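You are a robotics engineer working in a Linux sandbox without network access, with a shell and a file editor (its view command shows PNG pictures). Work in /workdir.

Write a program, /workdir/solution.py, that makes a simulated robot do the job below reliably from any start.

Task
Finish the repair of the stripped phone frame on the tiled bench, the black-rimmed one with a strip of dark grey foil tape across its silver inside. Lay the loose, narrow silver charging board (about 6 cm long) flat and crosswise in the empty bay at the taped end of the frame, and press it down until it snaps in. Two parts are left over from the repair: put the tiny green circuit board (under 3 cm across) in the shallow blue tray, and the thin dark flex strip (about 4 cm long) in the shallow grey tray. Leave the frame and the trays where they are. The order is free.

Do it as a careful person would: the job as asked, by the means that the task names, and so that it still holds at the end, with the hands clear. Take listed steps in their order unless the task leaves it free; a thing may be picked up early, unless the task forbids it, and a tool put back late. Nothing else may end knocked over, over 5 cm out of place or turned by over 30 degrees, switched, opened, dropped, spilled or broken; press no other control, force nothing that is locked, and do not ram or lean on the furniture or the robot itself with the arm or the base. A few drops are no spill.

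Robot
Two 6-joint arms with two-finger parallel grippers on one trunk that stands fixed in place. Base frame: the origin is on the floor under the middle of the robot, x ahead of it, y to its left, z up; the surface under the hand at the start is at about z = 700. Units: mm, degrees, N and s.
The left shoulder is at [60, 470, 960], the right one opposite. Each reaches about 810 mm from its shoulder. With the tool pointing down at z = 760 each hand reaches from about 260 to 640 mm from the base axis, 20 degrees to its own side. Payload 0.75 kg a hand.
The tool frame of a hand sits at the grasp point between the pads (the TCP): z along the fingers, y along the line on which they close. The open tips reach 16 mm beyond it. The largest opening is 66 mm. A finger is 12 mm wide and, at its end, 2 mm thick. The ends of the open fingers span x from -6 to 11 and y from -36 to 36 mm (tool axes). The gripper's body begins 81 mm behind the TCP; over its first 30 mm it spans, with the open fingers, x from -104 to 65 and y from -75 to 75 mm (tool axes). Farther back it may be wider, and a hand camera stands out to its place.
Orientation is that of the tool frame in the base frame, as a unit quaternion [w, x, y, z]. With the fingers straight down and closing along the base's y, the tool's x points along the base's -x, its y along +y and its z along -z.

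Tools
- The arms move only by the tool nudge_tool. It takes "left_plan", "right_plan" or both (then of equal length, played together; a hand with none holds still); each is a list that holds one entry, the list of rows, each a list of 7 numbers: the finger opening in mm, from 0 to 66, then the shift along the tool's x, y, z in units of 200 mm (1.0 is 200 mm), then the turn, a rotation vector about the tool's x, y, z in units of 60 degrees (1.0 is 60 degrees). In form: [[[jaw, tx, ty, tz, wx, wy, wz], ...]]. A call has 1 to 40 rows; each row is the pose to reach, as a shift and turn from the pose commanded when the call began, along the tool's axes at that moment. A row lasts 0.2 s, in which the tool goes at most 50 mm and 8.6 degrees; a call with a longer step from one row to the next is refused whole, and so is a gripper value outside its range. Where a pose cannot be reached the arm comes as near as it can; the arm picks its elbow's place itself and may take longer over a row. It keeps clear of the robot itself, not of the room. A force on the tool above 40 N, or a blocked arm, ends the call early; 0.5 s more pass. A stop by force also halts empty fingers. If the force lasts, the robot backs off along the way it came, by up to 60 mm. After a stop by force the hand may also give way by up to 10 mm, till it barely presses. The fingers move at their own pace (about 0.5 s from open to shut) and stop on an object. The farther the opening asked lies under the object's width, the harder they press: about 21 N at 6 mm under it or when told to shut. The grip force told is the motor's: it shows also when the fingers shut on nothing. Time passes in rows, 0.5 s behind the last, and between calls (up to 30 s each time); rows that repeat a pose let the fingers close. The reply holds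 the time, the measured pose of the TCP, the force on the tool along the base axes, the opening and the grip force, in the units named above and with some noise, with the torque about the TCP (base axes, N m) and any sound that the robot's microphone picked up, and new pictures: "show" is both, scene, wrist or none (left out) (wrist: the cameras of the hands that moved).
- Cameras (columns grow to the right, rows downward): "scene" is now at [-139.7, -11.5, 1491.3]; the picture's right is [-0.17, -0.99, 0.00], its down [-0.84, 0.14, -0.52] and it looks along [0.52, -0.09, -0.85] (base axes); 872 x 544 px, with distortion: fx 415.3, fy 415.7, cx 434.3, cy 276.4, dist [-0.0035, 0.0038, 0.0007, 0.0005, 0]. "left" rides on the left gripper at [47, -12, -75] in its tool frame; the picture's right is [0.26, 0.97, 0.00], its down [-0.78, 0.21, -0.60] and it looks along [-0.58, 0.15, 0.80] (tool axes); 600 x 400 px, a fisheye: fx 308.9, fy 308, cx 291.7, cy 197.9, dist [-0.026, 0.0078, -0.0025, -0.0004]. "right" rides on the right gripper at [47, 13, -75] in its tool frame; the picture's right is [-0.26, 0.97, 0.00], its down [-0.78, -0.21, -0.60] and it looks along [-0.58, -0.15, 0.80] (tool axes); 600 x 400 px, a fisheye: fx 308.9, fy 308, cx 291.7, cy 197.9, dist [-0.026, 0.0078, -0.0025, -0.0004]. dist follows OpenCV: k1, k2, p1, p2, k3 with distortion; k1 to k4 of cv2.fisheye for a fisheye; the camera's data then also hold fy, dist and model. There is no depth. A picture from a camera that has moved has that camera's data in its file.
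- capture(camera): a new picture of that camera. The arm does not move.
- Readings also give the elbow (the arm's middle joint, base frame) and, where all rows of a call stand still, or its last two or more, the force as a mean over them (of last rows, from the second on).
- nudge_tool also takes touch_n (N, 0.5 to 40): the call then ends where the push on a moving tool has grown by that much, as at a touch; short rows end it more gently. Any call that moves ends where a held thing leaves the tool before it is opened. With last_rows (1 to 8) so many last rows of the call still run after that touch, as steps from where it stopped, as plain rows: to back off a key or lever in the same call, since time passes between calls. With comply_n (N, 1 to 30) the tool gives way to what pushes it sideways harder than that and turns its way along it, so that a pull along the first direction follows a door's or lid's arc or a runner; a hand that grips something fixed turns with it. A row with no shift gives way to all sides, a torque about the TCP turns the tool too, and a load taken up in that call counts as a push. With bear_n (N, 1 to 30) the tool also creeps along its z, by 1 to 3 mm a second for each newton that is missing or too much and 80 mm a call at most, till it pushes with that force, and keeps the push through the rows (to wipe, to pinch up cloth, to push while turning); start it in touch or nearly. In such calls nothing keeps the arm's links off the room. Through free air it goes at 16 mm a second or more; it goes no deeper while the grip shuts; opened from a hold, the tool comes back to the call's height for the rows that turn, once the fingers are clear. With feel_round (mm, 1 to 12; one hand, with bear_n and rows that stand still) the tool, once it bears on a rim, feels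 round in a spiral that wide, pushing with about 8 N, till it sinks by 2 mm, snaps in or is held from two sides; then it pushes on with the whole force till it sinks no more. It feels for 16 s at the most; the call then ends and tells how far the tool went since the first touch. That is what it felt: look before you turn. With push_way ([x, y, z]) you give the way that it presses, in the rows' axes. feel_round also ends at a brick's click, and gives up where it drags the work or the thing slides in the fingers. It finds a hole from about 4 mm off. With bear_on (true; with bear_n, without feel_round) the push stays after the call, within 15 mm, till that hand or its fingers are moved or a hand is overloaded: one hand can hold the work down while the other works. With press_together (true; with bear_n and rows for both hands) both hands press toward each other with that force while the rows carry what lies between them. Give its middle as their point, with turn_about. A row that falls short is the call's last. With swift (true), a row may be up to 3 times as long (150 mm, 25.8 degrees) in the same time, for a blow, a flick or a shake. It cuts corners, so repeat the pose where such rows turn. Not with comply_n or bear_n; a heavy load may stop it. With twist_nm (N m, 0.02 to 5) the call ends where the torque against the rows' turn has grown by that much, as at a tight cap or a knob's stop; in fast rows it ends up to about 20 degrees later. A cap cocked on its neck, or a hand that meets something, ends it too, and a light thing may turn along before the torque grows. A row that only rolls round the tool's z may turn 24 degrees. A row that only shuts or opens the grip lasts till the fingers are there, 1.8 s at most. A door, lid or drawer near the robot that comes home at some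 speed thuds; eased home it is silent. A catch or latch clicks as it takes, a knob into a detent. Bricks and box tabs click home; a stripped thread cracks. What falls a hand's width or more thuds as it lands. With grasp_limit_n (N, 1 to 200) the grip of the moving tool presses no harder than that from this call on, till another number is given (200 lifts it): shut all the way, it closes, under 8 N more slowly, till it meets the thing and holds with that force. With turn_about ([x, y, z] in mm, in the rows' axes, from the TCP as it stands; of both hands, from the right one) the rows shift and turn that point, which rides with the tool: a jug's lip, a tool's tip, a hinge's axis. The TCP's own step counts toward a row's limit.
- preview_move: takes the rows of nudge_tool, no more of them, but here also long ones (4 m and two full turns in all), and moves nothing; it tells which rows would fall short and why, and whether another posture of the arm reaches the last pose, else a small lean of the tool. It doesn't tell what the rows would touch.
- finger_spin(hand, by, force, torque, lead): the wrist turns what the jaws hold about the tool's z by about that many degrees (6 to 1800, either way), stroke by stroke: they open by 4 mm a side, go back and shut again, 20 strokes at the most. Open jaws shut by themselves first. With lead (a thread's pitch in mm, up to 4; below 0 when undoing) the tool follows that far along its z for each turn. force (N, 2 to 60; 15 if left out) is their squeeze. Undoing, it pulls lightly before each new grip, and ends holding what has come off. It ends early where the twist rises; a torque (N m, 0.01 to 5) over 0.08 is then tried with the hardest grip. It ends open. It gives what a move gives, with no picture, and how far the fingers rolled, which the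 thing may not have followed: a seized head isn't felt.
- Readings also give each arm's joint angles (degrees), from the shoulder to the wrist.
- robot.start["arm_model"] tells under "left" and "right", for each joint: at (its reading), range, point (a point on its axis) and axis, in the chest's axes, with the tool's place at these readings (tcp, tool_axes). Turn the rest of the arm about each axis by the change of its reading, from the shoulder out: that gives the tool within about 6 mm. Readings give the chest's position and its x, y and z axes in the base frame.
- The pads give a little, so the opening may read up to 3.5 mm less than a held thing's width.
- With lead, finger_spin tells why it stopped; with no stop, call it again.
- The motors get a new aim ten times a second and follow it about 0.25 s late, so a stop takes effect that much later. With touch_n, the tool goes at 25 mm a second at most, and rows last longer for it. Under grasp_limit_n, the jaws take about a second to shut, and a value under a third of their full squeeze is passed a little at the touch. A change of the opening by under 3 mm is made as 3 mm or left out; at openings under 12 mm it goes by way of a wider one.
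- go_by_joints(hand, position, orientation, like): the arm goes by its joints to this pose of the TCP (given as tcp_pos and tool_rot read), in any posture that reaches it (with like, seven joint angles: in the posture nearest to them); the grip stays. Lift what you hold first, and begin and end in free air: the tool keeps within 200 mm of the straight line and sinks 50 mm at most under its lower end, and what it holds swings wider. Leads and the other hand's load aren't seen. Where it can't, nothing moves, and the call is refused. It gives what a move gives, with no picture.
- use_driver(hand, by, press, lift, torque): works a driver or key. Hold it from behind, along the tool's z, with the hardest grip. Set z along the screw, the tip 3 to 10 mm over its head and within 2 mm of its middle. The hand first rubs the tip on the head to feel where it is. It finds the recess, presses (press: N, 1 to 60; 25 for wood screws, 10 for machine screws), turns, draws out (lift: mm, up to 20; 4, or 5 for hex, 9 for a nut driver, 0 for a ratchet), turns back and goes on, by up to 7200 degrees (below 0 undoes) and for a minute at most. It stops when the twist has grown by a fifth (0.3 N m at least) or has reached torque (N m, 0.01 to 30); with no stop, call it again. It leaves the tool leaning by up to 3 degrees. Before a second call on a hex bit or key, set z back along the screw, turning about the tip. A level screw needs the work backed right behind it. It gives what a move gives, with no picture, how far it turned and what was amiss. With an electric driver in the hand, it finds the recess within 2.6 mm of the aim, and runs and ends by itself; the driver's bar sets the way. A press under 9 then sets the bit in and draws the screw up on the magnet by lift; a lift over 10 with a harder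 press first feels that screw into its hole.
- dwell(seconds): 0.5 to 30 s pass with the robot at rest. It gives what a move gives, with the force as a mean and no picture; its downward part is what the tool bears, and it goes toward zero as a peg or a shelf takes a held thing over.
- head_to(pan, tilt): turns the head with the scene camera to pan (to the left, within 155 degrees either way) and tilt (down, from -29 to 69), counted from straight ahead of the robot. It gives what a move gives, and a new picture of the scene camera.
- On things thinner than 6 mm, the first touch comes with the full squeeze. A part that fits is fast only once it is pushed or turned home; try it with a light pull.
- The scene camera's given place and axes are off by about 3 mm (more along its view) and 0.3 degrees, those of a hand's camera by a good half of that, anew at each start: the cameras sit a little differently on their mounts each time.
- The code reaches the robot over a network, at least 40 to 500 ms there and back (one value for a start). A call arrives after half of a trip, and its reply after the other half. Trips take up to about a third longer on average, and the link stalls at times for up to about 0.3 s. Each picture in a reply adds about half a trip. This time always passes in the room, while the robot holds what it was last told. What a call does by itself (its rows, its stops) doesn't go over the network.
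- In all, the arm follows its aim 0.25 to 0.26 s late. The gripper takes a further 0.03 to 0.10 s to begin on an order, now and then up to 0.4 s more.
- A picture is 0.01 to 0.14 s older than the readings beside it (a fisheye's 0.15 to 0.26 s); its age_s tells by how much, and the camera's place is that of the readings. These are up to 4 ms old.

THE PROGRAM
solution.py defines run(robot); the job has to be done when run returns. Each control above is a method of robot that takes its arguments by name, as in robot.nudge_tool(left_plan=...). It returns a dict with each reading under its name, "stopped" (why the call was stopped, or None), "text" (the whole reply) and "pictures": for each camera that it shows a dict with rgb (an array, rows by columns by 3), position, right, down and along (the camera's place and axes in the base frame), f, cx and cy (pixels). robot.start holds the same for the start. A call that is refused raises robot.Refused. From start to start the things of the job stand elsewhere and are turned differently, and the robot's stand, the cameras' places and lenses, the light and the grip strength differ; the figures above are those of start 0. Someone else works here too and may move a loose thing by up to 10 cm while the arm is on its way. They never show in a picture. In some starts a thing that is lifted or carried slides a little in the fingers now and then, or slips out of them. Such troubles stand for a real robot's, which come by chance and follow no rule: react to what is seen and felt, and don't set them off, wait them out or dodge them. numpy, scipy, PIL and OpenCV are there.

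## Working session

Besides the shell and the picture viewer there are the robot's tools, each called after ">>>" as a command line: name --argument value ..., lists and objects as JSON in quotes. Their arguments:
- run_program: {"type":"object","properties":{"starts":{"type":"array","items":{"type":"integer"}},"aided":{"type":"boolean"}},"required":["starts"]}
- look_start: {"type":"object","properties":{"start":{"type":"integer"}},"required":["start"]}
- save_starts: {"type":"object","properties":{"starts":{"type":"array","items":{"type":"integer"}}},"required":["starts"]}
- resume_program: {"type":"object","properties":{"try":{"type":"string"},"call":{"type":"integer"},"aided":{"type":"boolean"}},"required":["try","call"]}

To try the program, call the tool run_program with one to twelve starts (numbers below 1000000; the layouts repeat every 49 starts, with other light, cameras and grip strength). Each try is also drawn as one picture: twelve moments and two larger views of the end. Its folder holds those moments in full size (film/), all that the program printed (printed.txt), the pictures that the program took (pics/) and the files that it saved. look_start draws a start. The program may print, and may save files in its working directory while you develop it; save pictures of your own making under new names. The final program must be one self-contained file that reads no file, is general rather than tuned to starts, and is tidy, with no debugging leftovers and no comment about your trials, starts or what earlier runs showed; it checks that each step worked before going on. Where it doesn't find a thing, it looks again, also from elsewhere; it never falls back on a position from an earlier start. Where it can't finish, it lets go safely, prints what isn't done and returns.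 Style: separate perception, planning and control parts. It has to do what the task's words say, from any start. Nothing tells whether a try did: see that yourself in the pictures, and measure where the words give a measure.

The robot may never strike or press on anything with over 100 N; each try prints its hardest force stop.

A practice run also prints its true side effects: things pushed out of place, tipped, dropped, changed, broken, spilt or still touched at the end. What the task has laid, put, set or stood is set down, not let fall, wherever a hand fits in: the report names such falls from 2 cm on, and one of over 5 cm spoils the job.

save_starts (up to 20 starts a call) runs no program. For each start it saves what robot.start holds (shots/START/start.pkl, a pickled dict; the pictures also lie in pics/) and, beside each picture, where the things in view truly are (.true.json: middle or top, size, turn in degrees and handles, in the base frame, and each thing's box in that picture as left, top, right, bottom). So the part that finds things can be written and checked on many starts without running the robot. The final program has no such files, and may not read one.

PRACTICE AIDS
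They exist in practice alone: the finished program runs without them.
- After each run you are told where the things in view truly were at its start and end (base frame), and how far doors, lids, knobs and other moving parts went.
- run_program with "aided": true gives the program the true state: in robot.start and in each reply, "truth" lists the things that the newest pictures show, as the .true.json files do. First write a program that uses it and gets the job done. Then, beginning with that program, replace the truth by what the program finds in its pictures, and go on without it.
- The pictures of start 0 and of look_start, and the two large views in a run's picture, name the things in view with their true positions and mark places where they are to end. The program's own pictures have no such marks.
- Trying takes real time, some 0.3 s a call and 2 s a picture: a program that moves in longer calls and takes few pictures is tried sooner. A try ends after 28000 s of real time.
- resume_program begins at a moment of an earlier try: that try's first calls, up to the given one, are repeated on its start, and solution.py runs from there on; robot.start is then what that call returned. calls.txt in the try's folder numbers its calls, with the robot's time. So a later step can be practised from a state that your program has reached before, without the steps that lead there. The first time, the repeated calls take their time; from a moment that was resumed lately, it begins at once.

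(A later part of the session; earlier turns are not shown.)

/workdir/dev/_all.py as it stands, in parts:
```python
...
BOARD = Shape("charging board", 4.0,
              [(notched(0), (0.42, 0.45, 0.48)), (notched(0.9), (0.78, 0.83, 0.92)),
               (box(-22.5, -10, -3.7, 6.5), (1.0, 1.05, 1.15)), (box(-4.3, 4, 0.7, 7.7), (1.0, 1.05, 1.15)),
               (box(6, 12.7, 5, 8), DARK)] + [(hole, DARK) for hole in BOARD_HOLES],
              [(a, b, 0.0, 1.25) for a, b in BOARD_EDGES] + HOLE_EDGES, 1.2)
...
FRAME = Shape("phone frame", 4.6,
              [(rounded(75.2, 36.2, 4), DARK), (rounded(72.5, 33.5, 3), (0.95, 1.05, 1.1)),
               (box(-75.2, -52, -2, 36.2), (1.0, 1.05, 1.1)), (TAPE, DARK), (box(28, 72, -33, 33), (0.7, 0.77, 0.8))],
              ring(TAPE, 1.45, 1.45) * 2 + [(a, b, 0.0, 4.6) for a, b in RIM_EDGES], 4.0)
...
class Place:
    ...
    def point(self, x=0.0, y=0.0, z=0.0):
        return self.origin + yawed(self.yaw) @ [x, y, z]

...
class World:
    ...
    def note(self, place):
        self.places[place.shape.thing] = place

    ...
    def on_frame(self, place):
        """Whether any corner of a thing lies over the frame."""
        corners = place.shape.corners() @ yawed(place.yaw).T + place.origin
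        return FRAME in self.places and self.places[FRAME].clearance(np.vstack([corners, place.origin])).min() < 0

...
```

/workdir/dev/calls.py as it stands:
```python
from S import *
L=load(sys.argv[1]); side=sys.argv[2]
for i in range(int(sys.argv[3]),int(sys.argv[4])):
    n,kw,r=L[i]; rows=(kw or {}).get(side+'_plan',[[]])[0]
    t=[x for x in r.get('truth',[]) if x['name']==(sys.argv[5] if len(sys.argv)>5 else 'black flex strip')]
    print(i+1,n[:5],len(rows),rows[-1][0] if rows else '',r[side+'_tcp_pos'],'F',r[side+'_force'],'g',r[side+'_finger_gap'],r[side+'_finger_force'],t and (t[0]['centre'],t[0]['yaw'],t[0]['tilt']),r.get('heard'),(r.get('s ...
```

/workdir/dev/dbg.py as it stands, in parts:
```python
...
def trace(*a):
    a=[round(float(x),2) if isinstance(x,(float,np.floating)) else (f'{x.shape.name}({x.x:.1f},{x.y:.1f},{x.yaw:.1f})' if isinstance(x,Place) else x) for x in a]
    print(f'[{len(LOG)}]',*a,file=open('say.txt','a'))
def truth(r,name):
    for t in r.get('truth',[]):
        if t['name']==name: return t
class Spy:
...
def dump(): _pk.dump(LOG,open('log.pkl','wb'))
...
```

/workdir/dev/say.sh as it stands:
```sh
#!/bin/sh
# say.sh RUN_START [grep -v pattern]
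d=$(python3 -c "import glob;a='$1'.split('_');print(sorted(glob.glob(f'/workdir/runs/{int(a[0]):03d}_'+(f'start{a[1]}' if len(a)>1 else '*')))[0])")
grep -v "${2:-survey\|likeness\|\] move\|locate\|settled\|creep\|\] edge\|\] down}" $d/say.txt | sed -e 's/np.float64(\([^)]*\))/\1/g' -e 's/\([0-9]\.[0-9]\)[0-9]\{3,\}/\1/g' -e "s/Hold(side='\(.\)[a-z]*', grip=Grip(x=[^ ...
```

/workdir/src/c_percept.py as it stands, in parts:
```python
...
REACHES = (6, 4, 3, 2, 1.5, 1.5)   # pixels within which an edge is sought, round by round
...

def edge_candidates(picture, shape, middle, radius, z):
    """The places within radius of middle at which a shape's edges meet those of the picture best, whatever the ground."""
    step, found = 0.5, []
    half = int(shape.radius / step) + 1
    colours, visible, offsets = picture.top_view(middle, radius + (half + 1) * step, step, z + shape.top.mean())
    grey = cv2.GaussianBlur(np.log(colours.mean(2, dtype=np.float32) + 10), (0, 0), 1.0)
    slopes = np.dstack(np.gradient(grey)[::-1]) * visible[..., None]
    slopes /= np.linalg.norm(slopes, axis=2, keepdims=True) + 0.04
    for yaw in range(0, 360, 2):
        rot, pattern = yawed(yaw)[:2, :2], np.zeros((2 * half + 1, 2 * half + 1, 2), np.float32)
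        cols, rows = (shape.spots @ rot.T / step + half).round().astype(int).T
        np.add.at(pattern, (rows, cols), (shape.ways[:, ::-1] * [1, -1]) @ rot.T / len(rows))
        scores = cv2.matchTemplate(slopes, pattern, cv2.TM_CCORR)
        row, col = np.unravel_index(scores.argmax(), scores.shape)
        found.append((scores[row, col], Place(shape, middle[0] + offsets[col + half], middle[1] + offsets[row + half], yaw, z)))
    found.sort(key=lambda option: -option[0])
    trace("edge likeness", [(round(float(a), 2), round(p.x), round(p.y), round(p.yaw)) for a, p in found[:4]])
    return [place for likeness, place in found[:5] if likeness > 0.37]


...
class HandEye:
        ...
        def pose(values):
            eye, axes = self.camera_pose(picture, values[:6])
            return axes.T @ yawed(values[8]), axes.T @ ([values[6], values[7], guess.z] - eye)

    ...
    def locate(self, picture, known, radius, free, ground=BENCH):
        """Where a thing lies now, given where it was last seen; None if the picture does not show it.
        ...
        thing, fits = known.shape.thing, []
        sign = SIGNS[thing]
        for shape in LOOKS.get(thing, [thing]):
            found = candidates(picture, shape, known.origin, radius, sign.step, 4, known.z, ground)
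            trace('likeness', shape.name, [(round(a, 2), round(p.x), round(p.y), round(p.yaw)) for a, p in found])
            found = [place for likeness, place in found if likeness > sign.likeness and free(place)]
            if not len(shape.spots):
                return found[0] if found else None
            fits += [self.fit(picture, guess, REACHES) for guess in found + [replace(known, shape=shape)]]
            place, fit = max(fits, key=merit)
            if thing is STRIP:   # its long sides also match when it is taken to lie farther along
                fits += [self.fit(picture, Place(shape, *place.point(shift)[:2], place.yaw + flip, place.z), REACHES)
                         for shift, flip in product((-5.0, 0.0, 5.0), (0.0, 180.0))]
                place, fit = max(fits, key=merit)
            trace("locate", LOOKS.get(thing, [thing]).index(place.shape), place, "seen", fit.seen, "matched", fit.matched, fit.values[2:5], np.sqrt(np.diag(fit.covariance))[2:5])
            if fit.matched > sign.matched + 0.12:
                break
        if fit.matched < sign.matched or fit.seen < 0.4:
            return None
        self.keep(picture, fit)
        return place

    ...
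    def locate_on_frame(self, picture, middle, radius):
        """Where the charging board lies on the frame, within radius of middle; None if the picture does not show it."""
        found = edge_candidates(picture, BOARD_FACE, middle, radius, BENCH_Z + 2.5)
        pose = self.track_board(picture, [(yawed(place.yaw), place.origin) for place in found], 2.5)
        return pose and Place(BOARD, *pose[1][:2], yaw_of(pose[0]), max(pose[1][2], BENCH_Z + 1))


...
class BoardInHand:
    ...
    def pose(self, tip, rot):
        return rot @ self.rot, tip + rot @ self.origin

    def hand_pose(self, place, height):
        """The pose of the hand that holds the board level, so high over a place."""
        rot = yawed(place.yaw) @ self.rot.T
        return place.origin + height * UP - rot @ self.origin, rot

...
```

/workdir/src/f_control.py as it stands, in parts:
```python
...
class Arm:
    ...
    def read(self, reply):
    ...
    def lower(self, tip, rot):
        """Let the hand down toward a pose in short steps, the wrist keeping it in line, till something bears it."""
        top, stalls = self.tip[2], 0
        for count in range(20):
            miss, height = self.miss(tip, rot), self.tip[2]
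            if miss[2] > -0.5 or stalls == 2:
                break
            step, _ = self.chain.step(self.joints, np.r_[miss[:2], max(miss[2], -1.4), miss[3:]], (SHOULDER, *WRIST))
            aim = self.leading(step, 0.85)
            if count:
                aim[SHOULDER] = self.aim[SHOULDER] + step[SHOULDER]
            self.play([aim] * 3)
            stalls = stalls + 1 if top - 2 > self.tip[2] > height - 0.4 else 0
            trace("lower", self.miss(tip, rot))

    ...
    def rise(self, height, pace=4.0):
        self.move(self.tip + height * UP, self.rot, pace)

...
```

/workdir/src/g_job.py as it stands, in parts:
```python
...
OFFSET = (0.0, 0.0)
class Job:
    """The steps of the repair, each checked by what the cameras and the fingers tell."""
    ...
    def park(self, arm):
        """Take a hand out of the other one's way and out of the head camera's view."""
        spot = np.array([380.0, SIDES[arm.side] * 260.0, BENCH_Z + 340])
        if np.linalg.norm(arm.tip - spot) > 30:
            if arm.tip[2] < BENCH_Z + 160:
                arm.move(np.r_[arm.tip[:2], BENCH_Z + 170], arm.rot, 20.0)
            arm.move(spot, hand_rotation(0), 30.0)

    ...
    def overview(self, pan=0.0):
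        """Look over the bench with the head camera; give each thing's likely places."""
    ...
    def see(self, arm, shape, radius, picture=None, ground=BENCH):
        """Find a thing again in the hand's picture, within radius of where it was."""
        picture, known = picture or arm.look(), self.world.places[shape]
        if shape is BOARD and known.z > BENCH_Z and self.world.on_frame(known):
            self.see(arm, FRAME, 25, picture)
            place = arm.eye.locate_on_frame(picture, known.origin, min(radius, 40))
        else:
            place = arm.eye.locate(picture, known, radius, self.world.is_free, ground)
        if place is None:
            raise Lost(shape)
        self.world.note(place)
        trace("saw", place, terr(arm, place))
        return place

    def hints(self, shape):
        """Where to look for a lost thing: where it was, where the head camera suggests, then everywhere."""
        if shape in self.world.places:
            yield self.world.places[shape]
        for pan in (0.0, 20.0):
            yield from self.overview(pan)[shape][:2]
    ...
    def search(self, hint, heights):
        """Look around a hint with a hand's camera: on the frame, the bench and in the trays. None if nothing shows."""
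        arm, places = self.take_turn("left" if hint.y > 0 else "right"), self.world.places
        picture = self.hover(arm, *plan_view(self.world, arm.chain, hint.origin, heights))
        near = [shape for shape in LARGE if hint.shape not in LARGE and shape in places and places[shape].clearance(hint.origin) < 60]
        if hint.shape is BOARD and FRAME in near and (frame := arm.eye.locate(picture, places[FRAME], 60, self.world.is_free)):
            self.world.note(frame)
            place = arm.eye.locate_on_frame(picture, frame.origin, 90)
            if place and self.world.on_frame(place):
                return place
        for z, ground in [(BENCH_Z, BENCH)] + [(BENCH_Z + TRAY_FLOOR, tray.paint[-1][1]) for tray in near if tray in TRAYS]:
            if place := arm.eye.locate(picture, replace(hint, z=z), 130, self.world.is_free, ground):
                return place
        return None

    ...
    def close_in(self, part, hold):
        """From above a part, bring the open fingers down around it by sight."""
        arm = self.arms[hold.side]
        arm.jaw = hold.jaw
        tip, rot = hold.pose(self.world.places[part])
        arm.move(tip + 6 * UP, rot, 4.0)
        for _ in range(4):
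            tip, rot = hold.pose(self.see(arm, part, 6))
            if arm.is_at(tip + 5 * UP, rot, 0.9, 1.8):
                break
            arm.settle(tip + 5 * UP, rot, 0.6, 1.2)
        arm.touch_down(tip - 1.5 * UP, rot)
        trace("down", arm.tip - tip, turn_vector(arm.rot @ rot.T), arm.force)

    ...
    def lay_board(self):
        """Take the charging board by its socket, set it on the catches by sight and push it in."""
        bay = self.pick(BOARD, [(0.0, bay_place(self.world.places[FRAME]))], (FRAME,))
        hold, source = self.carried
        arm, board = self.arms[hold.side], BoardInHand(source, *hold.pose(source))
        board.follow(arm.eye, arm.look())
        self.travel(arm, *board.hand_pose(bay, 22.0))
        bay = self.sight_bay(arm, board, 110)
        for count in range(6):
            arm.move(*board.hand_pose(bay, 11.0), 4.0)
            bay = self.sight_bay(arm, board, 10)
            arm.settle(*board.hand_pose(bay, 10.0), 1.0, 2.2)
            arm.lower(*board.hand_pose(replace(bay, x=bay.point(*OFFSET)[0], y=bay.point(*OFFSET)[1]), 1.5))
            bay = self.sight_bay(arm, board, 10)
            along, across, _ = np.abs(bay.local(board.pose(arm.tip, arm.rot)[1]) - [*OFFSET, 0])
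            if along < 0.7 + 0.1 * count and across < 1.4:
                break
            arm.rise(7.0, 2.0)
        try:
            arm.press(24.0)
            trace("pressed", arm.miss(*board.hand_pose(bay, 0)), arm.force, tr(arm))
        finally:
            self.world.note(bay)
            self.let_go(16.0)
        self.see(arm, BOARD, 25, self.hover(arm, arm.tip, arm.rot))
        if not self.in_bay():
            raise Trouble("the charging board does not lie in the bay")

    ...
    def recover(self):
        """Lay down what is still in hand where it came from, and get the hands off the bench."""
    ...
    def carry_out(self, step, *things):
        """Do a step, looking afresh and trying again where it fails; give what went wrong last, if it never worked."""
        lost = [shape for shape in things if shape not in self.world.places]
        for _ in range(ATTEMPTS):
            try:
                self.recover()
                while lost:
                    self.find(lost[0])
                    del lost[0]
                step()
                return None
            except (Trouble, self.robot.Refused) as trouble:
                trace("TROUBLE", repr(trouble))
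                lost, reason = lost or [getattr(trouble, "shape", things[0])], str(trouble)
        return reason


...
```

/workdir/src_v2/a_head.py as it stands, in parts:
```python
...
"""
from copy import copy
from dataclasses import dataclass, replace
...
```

```bash
cd /workdir && python3 - <<'EOF'
def sub(f,a,b):
    s=open(f).read(); assert s.count(a)==1,(f,a,s.count(a)); open(f,'w').write(s.replace(a,b))
P='src/c_percept.py'; J='src/g_job.py'; C='src/f_control.py'
sub(P,'''            fits += [self.fit(picture, guess, REACHES) for guess in found + [replace(known, shape=shape)]]
            place, fit = max(fits, key=merit)
''','''            for start in ((), (9, 6), (12, 9)) if thing in (BOARD, FRAME) else ((),):
                fits += [self.fit(picture, guess, start + REACHES) for guess in found + [replace(known, shape=shape)]]
                place, fit = max(fits, key=merit)
                if fit.matched > 0.8:
                    break
''')
sub(P,'''        if fit.matched < sign.matched or fit.seen < 0.4:
            return None''','''        if fit.matched < sign.matched or fit.seen < 0.4 or (thing is BOARD and not free(place)):
            return None''')
sub(P,'def edge_candidates(picture, shape, middle, radius, z):','def edge_candidates(picture, shape, middle, radius, z, least):')
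sub(P,'if likeness > 0.37]','if likeness > least]')
sub(P,'BENCH_Z + 2.5)\n','BENCH_Z + 2.5, 0.3 if radius < 30 else 0.48)\n')
sub(J,'''        if hint.shape is BOARD and FRAME in near and (frame := arm.eye.locate(picture, places[FRAME], 60, self.world.is_free)):
            self.world.note(frame)
            place = arm.eye.locate_on_frame(picture, frame.origin, 90)
            if place and self.world.on_frame(place):
                return place
        for z''','''        for z''')
sub(J,'''                return place
        return None

    def find(''','''                return place
        if hint.shape is BOARD and FRAME in near and (frame := arm.eye.locate(picture, places[FRAME], 60, self.world.is_free)):
            self.world.note(frame)
            return arm.eye.locate_on_frame(picture, frame.origin, 90)
        return None

    def find(''')
sub(J,'''            tip, rot = hold.pose(self.see(arm, part, 6))
''','''            with suppress(Lost):   # from so near the fingers may hide it
                tip, rot = hold.pose(self.see(arm, part, 6))
''')
sub('src/a_head.py','from copy import copy','from contextlib import suppress\nfrom copy import copy')
sub(J,'''            arm.lower(*board.hand_pose(replace(bay, x=bay.point(*OFFSET)[0], y=bay.point(*OFFSET)[1]), 1.5))
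''','''            arm.lower(*board.hand_pose(replace(bay, x=bay.point(*OFFSET)[0], y=bay.point(*OFFSET)[1]), 5.5))
''')
sub(J,'''            if along < 0.7 + 0.1 * count and across < 1.4:
                break
            arm.rise(7.0, 2.0)
        try:
''','''            if along < 1.2 and across < 1.5:
                break
            arm.rise(6.0, 2.0)
        try:
            arm.lower(*board.hand_pose(replace(bay, x=bay.point(*OFFSET)[0], y=bay.point(*OFFSET)[1]), 1.5))
''')
sub(J,'''                lost, reason = lost or [getattr(trouble, "shape", things[0])], str(trouble)''','''                lost, reason = lost or list(dict.fromkeys([getattr(trouble, "shape", things[0]), things[0]])), str(trouble)''')
sub(C,'''        top, stalls = self.tip[2], 0
        for count in range(20):''','''        top, stalls = self.tip[2], 0
        for count in range(12):''')
sub(C,'top - 2 > self.tip[2] > height - 0.4','top - 1 > self.tip[2] > height - 0.3')
EOF
cat > dev/e20.py <<'EOF'
def run(robot):
    robot=Spy(robot)
    try:
        b=truth(robot.start,'stripped phone frame')['centre']
        key={500:(2.0,0.0),425:(-2.0,0.0),403:(0.0,0.0),446:(1.5,2.0)}.get(int(b[0]),(0.0,0.0))
        globals()['OFFSET']=key; trace('OFFSET',key)
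        job=Job(robot); job.overview()
        globals()['ATTEMPTS']=3
        print(job.carry_out(job.fit_board,BOARD,FRAME))
        job.recover()
        for arm in job.arms.values(): job.park(arm)
    finally: dump()
EOF
./build.sh dev/e20.py
```

```text
(no output)
```

>>> run_program --starts '[0,3,7,4]' --aided true

```text
start 0: the program ran to its end; ended at 207 s after 72 calls; force stops 0; side effects: none; picture: runs/035_start0/film.png
truly, at the start (base frame, mm): stripped phone frame middle [500.0, 3.0, 703.0], turned -2.0 degrees; small circuit board middle [363.0, 246.0, 701.0], turned -124.0 degrees; board tray top [494.0, 214.0, 702.0], turned -76.0 degrees; black flex strip middle [433.0, -221.0, 701.0], turned 90.0 degrees; scrap tray top [589.0, -258.0, 702.0], turned 62.0 degrees; charging board middle [470.0, 80.0, 702.0], turned -90.0 degrees; blue board tray middle [494.0, 214.0, 712.0], turned -76.0 degrees; foil tape tail middle [463.0, 24.0, 702.0], turned to 0.2 degrees (shut 0.0, open 100.0); foil tape tail middle [462.0, 8.0, 702.0], turned to -0.2 degrees (shut 0.0, open 100.0); foil tape strip middle [461.0, -11.0, 702.0], turned -2.0 degrees; grey scrap tray middle [589.0, -258.0, 712.0], turned 62.0 degrees; empty red can middle [666.0, 404.0, 768.0], turned -132.0 degrees
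truly, at the end (base frame, mm): stripped phone frame middle [500.0, 3.0, 703.0], turned -2.0 degrees; small circuit board middle [363.0, 246.0, 701.0], turned -124.0 degrees; board tray top [494.0, 214.0, 702.0], turned -76.0 degrees; black flex strip middle [433.0, -221.0, 701.0], turned 90.0 degrees; scrap tray top [589.0, -258.0, 702.0], turned 62.0 degrees; blue board tray middle [494.0, 214.0, 712.0], turned -76.0 degrees; grey scrap tray middle [589.0, -258.0, 712.0], turned 62.0 degrees; charging board middle [471.0, 79.0, 702.0], turned -90.0 degrees; far board catch middle [439.0, 37.0, 703.0], slid to -0.0 (shut 0.0, open 1.0); empty red can middle [666.0, 404.0, 768.0], turned -132.0 degrees; foil tape tail middle [463.0, 24.0, 702.0], turned to 0.2 degrees (shut 0.0, open 100.0); foil tape strip middle [461.0, -11.0, 702.0], turned -2.0 degrees; foil tape tail middle [462.0, 8.0, 702.0], turned to -0.2 degrees (shut 0.0, open 100.0)
truly, parts that move: foil tape tail turns from 0 (shut) to 100 (open) degrees: 0.2 at the start, 0.2 to 0.2 on the way, 0.2 at the end; foil tape tail turns from 0 (shut) to 100 (open) degrees: -0.2 at the start, -0.2 to -0.2 on the way, -0.2 at the end; far board catch slides from 0 (shut) to 1 (open) mm: -0 at the start, -0 to -0 on the way, -0 at the end; near board catch slides from 0 (shut) to 1 (open) mm: -0 at the start, -0 to -0 on the way, -0 at the end
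the charging board is not where it was

start 3: the program ran to its end; ended at 255 s after 83 calls; force stops 0; side effects: none; picture: runs/035_start3/film.png
truly, at the start (base frame, mm): stripped phone frame middle [425.0, 24.0, 703.0], turned -17.0 degrees; small circuit board middle [371.0, 284.0, 701.0], turned -152.0 degrees; board tray top [500.0, 270.0, 702.0], turned -90.0 degrees; black flex strip middle [280.0, -149.0, 701.0], turned 126.0 degrees; scrap tray top [412.0, -234.0, 702.0], turned 3.0 degrees; charging board middle [370.0, 180.0, 702.0], turned -90.0 degrees; blue board tray middle [500.0, 270.0, 712.0], turned -90.0 degrees; foil tape tail middle [394.0, 54.0, 702.0], turned to 0.2 degrees (shut 0.0, open 100.0); foil tape tail middle [390.0, 39.0, 702.0], turned to -0.2 degrees (shut 0.0, open 100.0); near board catch middle [356.0, 12.0, 703.0], slid to -0.0 (shut 0.0, open 1.0); foil tape strip middle [384.0, 20.0, 702.0], turned -17.0 degrees; empty red can middle [566.0, 504.0, 768.0], turned -132.0 degrees; grey scrap tray middle [412.0, -234.0, 712.0], turned 3.0 degrees; white backlight panel middle [667.0, 376.0, 713.0], turned -128.0 degrees; small ivory phone shell middle [679.0, 351.0, 709.0], turned -95.0 degrees; black phone back cover middle [709.0, 317.0, 702.0], turned -52.0 degrees
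truly, at the end (base frame, mm): stripped phone frame middle [426.0, 25.0, 703.0], turned -17.0 degrees; small circuit board middle [371.0, 284.0, 701.0], turned -152.0 degrees; board tray top [500.0, 270.0, 702.0], turned -90.0 degrees; black flex strip middle [280.0, -149.0, 701.0], turned 126.0 degrees; scrap tray top [412.0, -234.0, 702.0], turned 3.0 degrees; grey scrap tray middle [412.0, -234.0, 712.0], turned 3.0 degrees; blue board tray middle [500.0, 270.0, 712.0], turned -90.0 degrees; far board catch middle [376.0, 74.0, 703.0], slid to -0.0 (shut 0.0, open 1.0); foil tape tail middle [396.0, 55.0, 702.0], turned to 0.2 degrees (shut 0.0, open 100.0); charging board middle [366.0, 40.0, 706.0], turned -18.0 degrees; foil tape tail middle [391.0, 40.0, 702.0], turned to -0.2 degrees (shut 0.0, open 100.0); empty red can middle [566.0, 504.0, 768.0], turned -132.0 degrees; foil tape strip middle [385.0, 21.0, 702.0], turned -17.0 degrees; narrow charger lead tip middle [593.0, -393.0, 703.0], turned 179.0 degrees; gold phone back cover middle [809.0, -168.0, 961.0], turned -147.0 degrees
truly, parts that move: foil tape tail turns from 0 (shut) to 100 (open) degrees: 0.2 at the start, 0.2 to 0.2 on the way, 0.2 at the end; foil tape tail turns from 0 (shut) to 100 (open) degrees: -0.2 at the start, -0.2 to -0.2 on the way, -0.2 at the end; near board catch slides from 0 (shut) to 1 (open) mm: -0 at the start, -0 to -0 on the way, -0 at the end; far board catch slides from 0 (shut) to 1 (open) mm: -0 at the start, -0 to -0 on the way, -0 at the end; foil tape tail turns from 0 (shut) to 100 (open) degrees: -0.2 at the start, -0.2 to -0.2 on the way, -0.2 at the end; foil tape tail turns from 0 (shut) to 100 (open) degrees: -0.2 at the start, -0.2 to -0.2 on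 the way, -0.2 at the end; foil tape tail turns from 0 (shut) to 100 (open) degrees: 0.2 at the start, 0.2 to 0.2 on the way, 0.2 at the end; foil tape tail turns from 0 (shut) to 100 (open) degrees: -0.2 at the start, -0.2 to -0.2 on the way, -0.2 at the end
the fingers do not hold the charging board

start 7: the program ran to its end; ended at 274 s after 92 calls; force stops 0; side effects: none; picture: runs/035_start7/film.png
truly, at the start (base frame, mm): stripped phone frame middle [403.0, -36.0, 703.0], turned -34.0 degrees; small circuit board middle [319.0, 261.0, 701.0], turned -48.0 degrees; board tray top [478.0, 253.0, 702.0], turned 2.0 degrees; black flex strip middle [280.0, -167.0, 701.0], turned 148.0 degrees; scrap tray top [432.0, -257.0, 702.0], turned -80.0 degrees; blue board tray middle [478.0, 253.0, 712.0], turned 2.0 degrees; grey scrap tray middle [432.0, -257.0, 712.0], turned -80.0 degrees; foil tape strip middle [362.0, -28.0, 702.0], turned -34.0 degrees; near board catch middle [333.0, -28.0, 703.0], slid to -0.0 (shut 0.0, open 1.0); foil tape tail middle [374.0, -12.0, 702.0], turned to -0.2 degrees (shut 0.0, open 100.0); empty red can middle [566.0, 404.0, 768.0], turned -132.0 degrees; foil tape tail middle [382.0, 2.0, 702.0], turned to 0.2 degrees (shut 0.0, open 100.0); charging board middle [370.0, 80.0, 702.0], turned -90.0 degrees; white backlight panel middle [667.0, 276.0, 713.0], turned -128.0 degrees; small ivory phone shell middle [679.0, 251.0, 709.0], turned -95.0 degrees; white tablet back cover middle [681.0, 322.0, 707.0], turned -89.0 degrees
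truly, at the end (base frame, mm): stripped phone frame middle [403.0, -39.0, 703.0], turned -33.0 degrees; small circuit board middle [319.0, 261.0, 701.0], turned -48.0 degrees; board tray top [478.0, 253.0, 702.0], turned 2.0 degrees; black flex strip middle [280.0, -167.0, 701.0], turned 148.0 degrees; scrap tray top [432.0, -257.0, 702.0], turned -80.0 degrees; grey scrap tray middle [432.0, -257.0, 712.0], turned -80.0 degrees; blue board tray middle [478.0, 253.0, 712.0], turned 2.0 degrees; empty red can middle [566.0, 404.0, 768.0], turned -132.0 degrees; foil tape strip middle [362.0, -31.0, 702.0], turned -33.0 degrees; far board catch middle [368.0, 22.0, 703.0], slid to -0.0 (shut 0.0, open 1.0); foil tape tail middle [373.0, -15.0, 702.0], turned to -0.2 degrees (shut 0.0, open 100.0); gold phone back cover middle [809.0, -268.0, 961.0], turned -147.0 degrees; charging board middle [352.0, 0.0, 705.0], turned -11.0 degrees; foil tape tail middle [382.0, -1.0, 702.0], turned to 0.2 degrees (shut 0.0, open 100.0); white backlight panel middle [667.0, 276.0, 713.0], turned -128.0 degrees
truly, parts that move: near board catch slides from 0 (shut) to 1 (open) mm: -0 at the start, -0 to -0 on the way, -0 at the end; foil tape tail turns from 0 (shut) to 100 (open) degrees: -0.2 at the start, -0.2 to -0.2 on the way, -0.2 at the end; foil tape tail turns from 0 (shut) to 100 (open) degrees: 0.2 at the start, 0.2 to 0.2 on the way, 0.2 at the end; far board catch slides from 0 (shut) to 1 (open) mm: -0 at the start, -0 to -0 on the way, -0 at the end; foil tape tail turns from 0 (shut) to 100 (open) degrees: -0.2 at the start, -0.2 to -0.2 on the way, -0.2 at the end; foil tape tail turns from 0 (shut) to 100 (open) degrees: -0.2 at the start, -0.2 to -0.2 on the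 way, -0.2 at the end; foil tape tail turns from 0 (shut) to 100 (open) degrees: 0.2 at the start, 0.2 to 0.2 on the way, 0.2 at the end
the left arm was stopped: stopped in row 7 (left hand): the held thing left the tool; the commanded pose is now the measured one

start 4: the program ran to its end; ended at 185 s after 91 calls; force stops 0; side effects: none; picture: runs/035_start4/film.png
truly, at the start (base frame, mm): stripped phone frame middle [446.0, 4.0, 703.0], turned -97.0 degrees; small circuit board middle [446.0, 303.0, 701.0], turned 100.0 degrees; board tray top [541.0, 210.0, 702.0], turned 91.0 degrees; black flex strip middle [407.0, -140.0, 701.0], turned -104.0 degrees; scrap tray top [534.0, -223.0, 702.0], turned -12.0 degrees; blue board tray middle [541.0, 210.0, 712.0], turned 91.0 degrees; charging board middle [420.0, 130.0, 702.0], turned -90.0 degrees; foil tape strip middle [435.0, 44.0, 702.0], turned -97.0 degrees; foil tape tail middle [455.0, 41.0, 702.0], turned to -0.2 degrees (shut 0.0, open 100.0); foil tape tail middle [471.0, 39.0, 702.0], turned to 0.2 degrees (shut 0.0, open 100.0); empty red can middle [616.0, 454.0, 768.0], turned -132.0 degrees; grey scrap tray middle [534.0, -223.0, 712.0], turned -12.0 degrees; white backlight panel middle [717.0, 326.0, 713.0], turned -128.0 degrees; small ivory phone shell middle [729.0, 301.0, 709.0], turned -95.0 degrees; half-peeled display middle [742.0, 354.0, 712.0], turned -122.0 degrees; white tablet back cover middle [731.0, 372.0, 707.0], turned -89.0 degrees
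truly, at the end (base frame, mm): stripped phone frame middle [447.0, 5.0, 703.0], turned -96.0 degrees; small circuit board middle [446.0, 303.0, 701.0], turned 100.0 degrees; board tray top [541.0, 210.0, 702.0], turned 91.0 degrees; black flex strip middle [407.0, -140.0, 701.0], turned -104.0 degrees; scrap tray top [534.0, -223.0, 702.0], turned -12.0 degrees; grey scrap tray middle [534.0, -223.0, 712.0], turned -12.0 degrees; blue board tray middle [541.0, 210.0, 712.0], turned 91.0 degrees; near board catch middle [422.0, 70.0, 703.0], slid to -0.0 (shut 0.0, open 1.0); charging board middle [453.0, 67.0, 704.0], turned -95.0 degrees; foil tape strip middle [435.0, 44.0, 702.0], turned -96.0 degrees; foil tape tail middle [455.0, 42.0, 702.0], turned to -0.2 degrees (shut 0.0, open 100.0); empty red can middle [616.0, 454.0, 768.0], turned -132.0 degrees; foil tape tail middle [471.0, 40.0, 702.0], turned to 0.2 degrees (shut 0.0, open 100.0)
truly, parts that move: foil tape tail turns from 0 (shut) to 100 (open) degrees: -0.2 at the start, -0.2 to -0.2 on the way, -0.2 at the end; foil tape tail turns from 0 (shut) to 100 (open) degrees: 0.2 at the start, 0.2 to 0.2 on the way, 0.2 at the end; near board catch slides from 0 (shut) to 1 (open) mm: -0 at the start, -0 to 0.7 on the way, -0 at the end; far board catch slides from 0 (shut) to 1 (open) mm: -0 at the start, -0 to -0 on the way, -0 at the end; foil tape tail turns from 0 (shut) to 100 (open) degrees: 0.2 at the start, 0.2 to 0.2 on the way, 0.2 at the end; foil tape tail turns from 0 (shut) to 100 (open) degrees: -0.2 at the start, -0.2 to -0.2 on the way, -0.2 at the end; foil tape tail turns from 0 (shut) to 100 (open) degrees: -0.2 at the start, -0.2 to -0.2 on the way, -0.2 at the end; foil tape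 tail turns from 0 (shut) to 100 (open) degrees: 0.2 at the start, 0.2 to 0.2 on the way, 0.2 at the end
None
```

```bash
cd /workdir && for s in 0 3 7 4; do echo == $s; dev/say.sh 035_$s 'survey\|\] move\|track\|saw \|likeness\|locate\|settled\|lower\|\] down\|\] grip' | cut -c1-140 | head -50; done
```

```text
== 0
[1] OFFSET (2.0, 0.0)
[6] inspect [ 76.1 -33.5 -1.5] -90.0
[6] PLAN 10.43 False l g90.0 w8.2, flip=0.0, lean=-10) charging board(426.5,5.9,90.0)
[23] STOPPED stopped in row 4 (left hand): the held thing left the tool; the commanded pose is now the measured one
[24] TROUBLE Trouble('the left arm was stopped: stopped in row 4 (left hand): the held thing left the tool; the commanded pose is now the me
[33] found charging board(472.0,80.9,6.3) ['err(2.0,0.9,6)', 'err(2.0,0.9,6)']
[33] inspect [ 74.97 -45.54 -1.5 ] -83.72
[33] PLAN 8.65 False l g90.0 w8.2, flip=180.0, lean=15) charging board(426.5,5.9,90.0)
[48] TROUBLE Lost('the phone frame is not where it was')
[52] set down [ 1.91 -2.05 -0.33] [ 2.96 -1.46 5.33] T(472.0,79.0,702.0,y0,t0)
[59] found phone frame(505.1,7.5,3.8) ['err(5.1,4.5,6)', 'err(5.1,4.5,6)']
[65] found charging board(471.7,79.7,6.3) ['err(0.7,0.7,6)', 'err(1.7,-0.3,6)']
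[65] inspect [ 74.31 -34.03 -1.5 ] -87.51
[65] PLAN 11.15 False l g90.0 w8.2, flip=180.0, lean=20) charging board(442.7,3.3,93.8)
[71] TROUBLE Lost('the charging board is not where it was')
== 3
[1] OFFSET (-2.0, 0.0)
[6] inspect [134.5 31.72 -1.5 ] -74.18
[6] PLAN 2.29 False l g90.0 w8.2, flip=0.0, lean=-5) charging board(365.8,37.9,434.2)
[21] over bay [-2.19 -0.67 21.85] 2.31 T 0.7 -3.2 z[722.0, 728.0] yaw2.0 tilt2 []
[23] over bay [ 1.58 -0.77 10.21] 0.16 T 1.5 1.2 z[711.0, 716.0] yaw0.0 tilt2 []
[31] over bay [-2.16 0.43 5.79] -0.26 T -0.5 -2.5 z[707.0, 711.0] yaw0.0 tilt1 [('far ', -0.0)]
[39] press 10.0 [ 0.43 -1.47 10.61] 705.96 T 0.4 -2.2 z[701.0, 709.0] yaw0.0 tilt4 [('far ', -0.0)]
[40] press 17.0 [ 1.25 -2.69 20.11] 705.76 T 0.4 -2.2 z[701.0, 709.0] yaw0.0 tilt4 [('far ', -0.0)]
[41] press 20.11 [ 5.92 -9.2 24.61] 705.46 T 0.4 -2.2 z[701.0, 709.0] yaw0.0 tilt4 [('far ', -0.0)]
[42] pressed [ 0.29 2.24 -1.57 0.27 -1.83 -0.06] [ 2.5 -3.7 -0.6] T 0.4 -2.2 z[701.0, 709.0] yaw0.0 tilt4 [('far ', -0.0)]
[46] inspect [-3.1 -0.05 2.5 ] -0.0
[46] TROUBLE Trouble('the charging board does not lie in the bay')
[50] found charging board(364.0,36.7,72.8) ['err(1.0,-2.3,-0)', 'err(-6.0,-143.3,73)']
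[50] inspect [-2.93 -0.1 2.21] -0.74
[50] PLAN 2.28 False l g90.0 w8.2, flip=0.0, lean=-5) charging board(364.7,39.6,433.5)
[58] TROUBLE Trouble('the fingers do not hold the charging board')
[65] found charging board(365.8,37.0,71.8) ['err(1.8,-2.0,-1)', 'err(-4.2,-143.0,72)']
[65] inspect [-3.3 -0.57 1.53] -1.25
[65] PLAN 2.4 False l g90.0 w8.2, flip=180.0, lean=5) charging board(366.2,40.3,433.1)
[79] TROUBLE Trouble('the fingers do not hold the charging board')
== 7
[1] OFFSET (0.0, 0.0)
[6] inspect [82.39 26.98 -1.5 ] -58.35
[6] PLAN 2.69 False l g90.0 w8.2, flip=0.0, lean=-5) charging board(351.7,-0.3,418.4)
[26] over bay [ -2.83 -48.53 22.19] 178.91 T 0.9 1.9 z[723.0, 728.0] yaw-1.0 tilt1 []
[26] TROUBLE Trouble("a pose is out of the arm's reach")
[30] set down [ 1.95 -1.79 -0.83] [-4.06 5.15 5.59] T(372.0,79.0,702.0,y0,t0)
[39] found charging board(370.7,81.0,2.9) ['err(0.7,2.0,3)', 'err(0.7,1.0,3)']
[39] inspect [-82.53 -74.22 -1.5 ] 123.26
[39] PLAN 7.28 False l g90.0 w8.2, flip=180.0, lean=-15) charging board(393.0,-27.7,239.6)
[53] TROUBLE Trouble('the fingers do not hold the charging board')
[61] found charging board(371.2,81.2,2.6) ['err(0.2,2.2,3)', 'err(1.2,1.2,3)']
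[61] inspect [-83.02 -73.87 -1.5 ] 122.95
[61] PLAN 7.33 False l g90.0 w8.2, flip=0.0, lean=15) charging board(393.0,-27.7,239.6)
[81] over bay [ 3.12 -51.67 25.42] 179.24 T 51.7 3.5 z[727.0, 731.0] yaw0.0 tilt0 [('far ', -0.0), ('near', -0.0)]
[84] over bay [ 0.65 -3.79 12.57] 19.01 T 4.0 -0.9 z[712.0, 721.0] yaw19.0 tilt5 [('far ', -0.0)]
[86] STOPPED stopped in row 7 (left hand): the held thing left the tool; the commanded pose is now the measured one
[87] TROUBLE Trouble('the left arm was stopped: stopped in row 7 (left hand): the held thing left the tool; the commanded pose is now the me
== 4
[1] OFFSET (1.5, 2.0)
[6] inspect [-42.95 57.28 -1.5 ] 8.9
[6] PLAN 3.33 False l g90.0 w8.2, flip=0.0, lean=-10) charging board(453.6,64.8,351.1)
[19] over bay [ 1.22 -1.33 22.08] -2.3 T 1.9 1.6 z[723.0, 728.0] yaw-3.0 tilt1 []
[21] over bay [-0.28 -0.1 10.49] 0.03 T 0.1 -0.6 z[712.0, 716.0] yaw-1.0 tilt2 []
[29] over bay [-0.04 2.32 3.83] -0.63 T -2.0 0.1 z[705.0, 710.0] yaw-1.0 tilt2 [('far ', -0.0)]
[32] over bay [-0.1 -0.32 10.38] 0.37 T 0.1 -0.6 z[711.0, 716.0] yaw0.0 tilt3 []
[40] over bay [0.94 2.54 4.51] -0.29 T -3.1 1.0 z[705.0, 710.0] yaw-1.0 tilt2 []
[49] press 10.0 [ 9.15 -8.64 10.39] 705.77 T -1.1 1.3 z[701.0, 710.0] yaw0.0 tilt5 []
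[50] press 17.0 [ 4.71 -4.68 19.56] 705.59 T -1.1 1.3 z[701.0, 710.0] yaw0.0 tilt6 []
[51] press 20.55 [ 0.06 -0.29 25.59] 705.45 T -2.1 1.1 z[701.0, 710.0] yaw0.0 tilt6 []
[52] pressed [-1.86 -1.5 -1.78 -0.17 0.55 -0.3 ] [ 3.9 -2.7 1.9] T -1.1 1.3 z[702.0, 710.0] yaw0.0 tilt6 []
[56] inspect [0.32 0.18 1.49] 0.76
[65] on end l g90.0 w0.0, flip=0.0, lean=-10) -49.0 0.0 0.15 -0.15 [ 0.07 -0.12 2.34] T 0.2 -0.5 z[702.0, 709.0] yaw1.0 tilt3 [('near', -0.0
[66] press 10.0 [ 7.86 -7.68 10.6 ] 702.91 T 0.2 -0.5 z[701.0, 708.0] yaw1.0 tilt3 [('near', -0.0)]
[67] press 17.0 [10.16 -9.73 18.08] 703.02 T 0.2 -0.5 z[701.0, 708.0] yaw1.0 tilt3 [('near', -0.0)]
[68] press 23.34 [ 8.11 -7.27 28.28] 702.82 T 0.2 -0.5 z[701.0, 708.0] yaw1.0 tilt2 [('near', -0.0)]
[69] pressed end 0.09 [-1.31 1.03] [ 7.9 -5.7 2.7] T -0.9 0.4 z[702.0, 709.0] yaw1.0 tilt3 [('near', -0.0)]
[85] SOUND ['heard: snap']
[85] on end l g90.0 w0.0, flip=0.0, lean=-10) 0.0 26.0 -0.04 -0.33 [10.76 -9.27 4.08] T 0.2 -0.5 z[701.0, 706.0] yaw1.0 tilt0 [('near', 0.2)
[86] press 10.0 [ 3.46 -2.85 12.51] 703.02 T 0.2 -0.5 z[701.0, 706.0] yaw1.0 tilt1 [('near', 0.4)]
[87] press 17.0 [-6.53 5.9 22.32] 702.81 T 0.2 -0.5 z[701.0, 706.0] yaw1.0 tilt1 [('near', 0.6)]
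[88] press 19.94 [-6.83 4.63 25.28] 703.02 T 0.2 -0.5 z[701.0, 706.0] yaw1.0 tilt1 [('near', 0.7)]
[89] pressed end -0.01 [-0.95 1.66] [-11.1 8.1 3.7] T 0.2 -0.5 z[701.0, 706.0] yaw1.0 tilt0 [('near', 0.3)]
```

```bash
cd /workdir/dev && python3 calls.py 035_3 left 52 59 'charging board' | cut -c1-170;  python3 calls.py 035_3 left 75 80 'charging board' | cut -c1-170; grep "^\[5[2-8]\] \(saw ch\|down\|grip\)\|^\[7[0-9]\] \(saw ch\|down\|grip\)" ../runs/035_start3/say.txt | cut -c1-200; echo; python3 calls.py 035_0 left 19 24 'charging board' | cut -c1-170; grep "^\[2[0-2]\] \(saw\|down\|grip\)\|^\[48\]\|^\[71\]" ../runs/035_start0/say.txt | cut -c1-200; echo;  python3 calls.py 035_7 left 49 54 'charging board' | cut -c1-170; grep "^\[26\] l\|^\[81\] l\|^\[5[0-3]\] \(saw\|down\|grip\)" ../runs/035_start7/say.txt | cut -c1-200
```

```text
53 nudge 9 66.0 [355.1, 37.9, 737.3] F [-2.9, 4.7, -1.3] g 65.9 0.1 ([363.0, 39.0, 706.0], -17.0, 4) None 
54 nudge 1 66.0 [355.3, 37.7, 737.5] F [-4.3, 3.9, -1.4] g 65.9 0.1 ([363.0, 39.0, 706.0], -17.0, 4) None 
55 nudge 8 17.2 [354.2, 38.1, 725.5] F [-4.0, 5.3, -1.0] g 17.3 0.2 ([363.0, 39.0, 706.0], -17.0, 4) None 
56 nudge 1 17.2 [354.4, 37.9, 725.7] F [-4.7, 6.2, -1.4] g 17.3 0.0 ([363.0, 39.0, 706.0], -17.0, 4) None 
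57 nudge 10 17.2 [354.9, 37.6, 722.2] F [-1.5, 1.2, 4.4] g 17.1 0.1 ([363.0, 38.0, 705.0], -17.0, 4) None 
58 nudge 4 2.1999999999999993 [355.0, 37.0, 722.5] F [-1.6, 1.6, 4.2] g 2.2 0.2 ([364.0, 39.0, 706.0], -17.0, 5) None 
59 nudge 2 2.1999999999999993 [355.1, 37.0, 722.6] F [-4.6, 7.3, -1.6] g 2.2 0.1 ([364.0, 39.0, 706.0], -17.0, 4) None 
76 nudge 7 17.2 [363.4, 36.4, 726.2] F [-2.1, 3.8, -1.3] g 17.0 0.1 ([364.0, 39.0, 706.0], -17.0, 4) None 
77 nudge 1 17.2 [363.5, 36.3, 726.4] F [-1.5, 3.4, -1.0] g 17.0 0.1 ([364.0, 39.0, 706.0], -17.0, 4) None 
78 nudge 10 17.2 [363.8, 35.8, 722.9] F [0.0, -0.5, 5.0] g 16.6 0.1 ([365.0, 39.0, 705.0], -17.0, 4) None 
79 nudge 4 2.1999999999999993 [363.6, 35.1, 723.1] F [-0.1, -0.6, 3.7] g 2.2 2.6 ([366.0, 39.0, 706.0], -17.0, 4) None 
80 nudge 2 2.1999999999999993 [363.6, 35.1, 723.2] F [-4.6, 7.4, -1.1] g 1.4 0.5 ([366.0, 40.0, 706.0], -17.0, 4) None 
[52] saw charging board(364.6,36.0,72.7) err(1.6,-3.0,-0)
[54] saw charging board(364.0,35.9,73.0) err(1.0,-3.1,0)
[56] saw charging board(363.9,35.7,72.8) err(0.9,-3.3,-0)
[57] down [ 0.35 -0.62  1.85] [-0.01 -0.12  0.14] [-0.9   1.51  5.95]
[58] grip 2.2 0.2 T(364.0,39.0,706.0,y73,t5)
[78] down [ 0.64 -1.04  2.18] [-0.25 -0.15 -0.1 ] [ 0.66 -1.75  5.82]
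[79] grip 2.2 2.6 T(366.0,39.0,706.0,y73,t4)

20 nudge 1 17.2 [472.1, 89.7, 727.4] F [5.0, -4.1, -2.8] g 17.7 0.1 ([470.0, 80.0, 702.0], -90.0, 0) None 
21 nudge 9 17.2 [472.5, 88.7, 723.9] F [-3.1, 2.4, 2.5] g 17.7 0.1 ([470.0, 80.0, 702.0], -90.0, 0) None 
22 nudge 4 2.1999999999999993 [472.6, 89.0, 723.7] F [0.4, -0.3, 2.0] g 7.8 13.6 ([471.0, 80.0, 702.0], -90.0, 0) None 
23 nudge 9 2.1999999999999993 [471.8, 90.6, 731.4] F [-3.2, 3.3, 1.8] g 1.2 0.1 ([470.0, 80.0, 702.0], -90.0, 0) None stopped in row 4 (left hand): the held thing left 
24 go_by 0  [471.1, 91.0, 728.8] F [1.3, -0.9, 3.7] g 1.2 0.0 ([470.0, 80.0, 702.0], -90.0, 0) None 
[20] saw charging board(472.9,78.8,7.9) err(2.9,-1.2,8)
[21] down [ 0.37 -1.24  0.94] [-0.16 -0.06  0.07] [-2.6   2.64  2.76]
[22] grip 7.8 13.6 T(471.0,80.0,702.0,y0,t0)
[48] grip 7.8 10.2 T(430.0,4.0,733.0,y83,t1)
[48] track (array([-0.81,  1.03,  0.53, -1.15, -1.77, -0.47]), np.float64(0.44881889763779526), np.float64(0.7017543859649122))
[48] likeness phone frame [(0.36, 453, 4, 3), (0.36, 377, -2, 185), (0.28, 493, 14, 3), (0.27, 389, -38, 204)]
[48] locate 0 phone frame(454.3,5.6,5.0) seen 0.62 matched 0.27 [-5.1   5.72 -4.31] [2.96 1.53 1.04]
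[48] TROUBLE Lost('the phone frame is not where it was')
[71] likeness charging board [(0.51, 478, 82, 7), (0.36, 478, 82, 189), (0.35, 465, 81, 7), (0.35, 464, 81, 189)]
[71] locate 0 charging board(477.4,81.7,7.2) seen 1.0 matched 0.65 [-8.03  4.78 -3.44] [0.19 0.36 0.5 ]
[71] TROUBLE Lost('the charging board is not where it was')

50 nudge 7 17.2 [370.6, 75.1, 725.1] F [-2.2, 2.9, -1.0] g 17.3 0.1 ([370.0, 79.0, 702.0], -90.0, 0) None 
51 nudge 1 17.2 [370.6, 75.2, 725.1] F [4.1, -7.4, -2.1] g 17.3 0.1 ([370.0, 79.0, 702.0], -90.0, 0) None 
52 nudge 10 17.2 [370.7, 74.7, 720.3] F [-4.8, 7.9, 3.2] g 17.3 0.2 ([370.0, 79.0, 702.0], -90.0, 0) None 
53 nudge 4 2.1999999999999993 [370.7, 74.3, 720.8] F [-9.5, 12.6, 4.4] g 2.5 0.1 ([371.0, 79.0, 702.0], -90.0, 0) None 
54 nudge 2 2.1999999999999993 [371.2, 73.9, 721.0] F [1.4, -2.2, -3.3] g 2.5 0.1 ([371.0, 79.0, 702.0], -90.0, 0) None 
[26] likeness phone frame [(0.7, 405, -35, 330), (0.64, 339, 3, 150), (0.33, 315, -145, 56), (0.32, 401, -35, 148)]
[26] locate 0 phone frame(339.0,3.8,149.6) seen 0.58 matched 0.85 [-2.19 -0.59 -0.7 ] [0.42 0.78 0.8 ]
[51] saw charging board(369.7,78.7,3.4) err(-0.3,-0.3,3)
[52] down [ 0.59 -0.44  1.16] [-0.14 -0.06  0.16] [-6.71  9.98  2.88]
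[53] grip 2.5 0.1 T(371.0,79.0,702.0,y0,t0)
[81] likeness phone frame [(0.8, 403, -38, 328), (0.77, 337, 0, 150), (0.34, 403, -38, 148), (0.33, 417, -4, 349)]
[81] locate 0 phone frame(402.0,-36.1,329.4) seen 0.56 matched 0.86 [-1.82  0.6  -0.66] [0.18 0.37 0.51]
```

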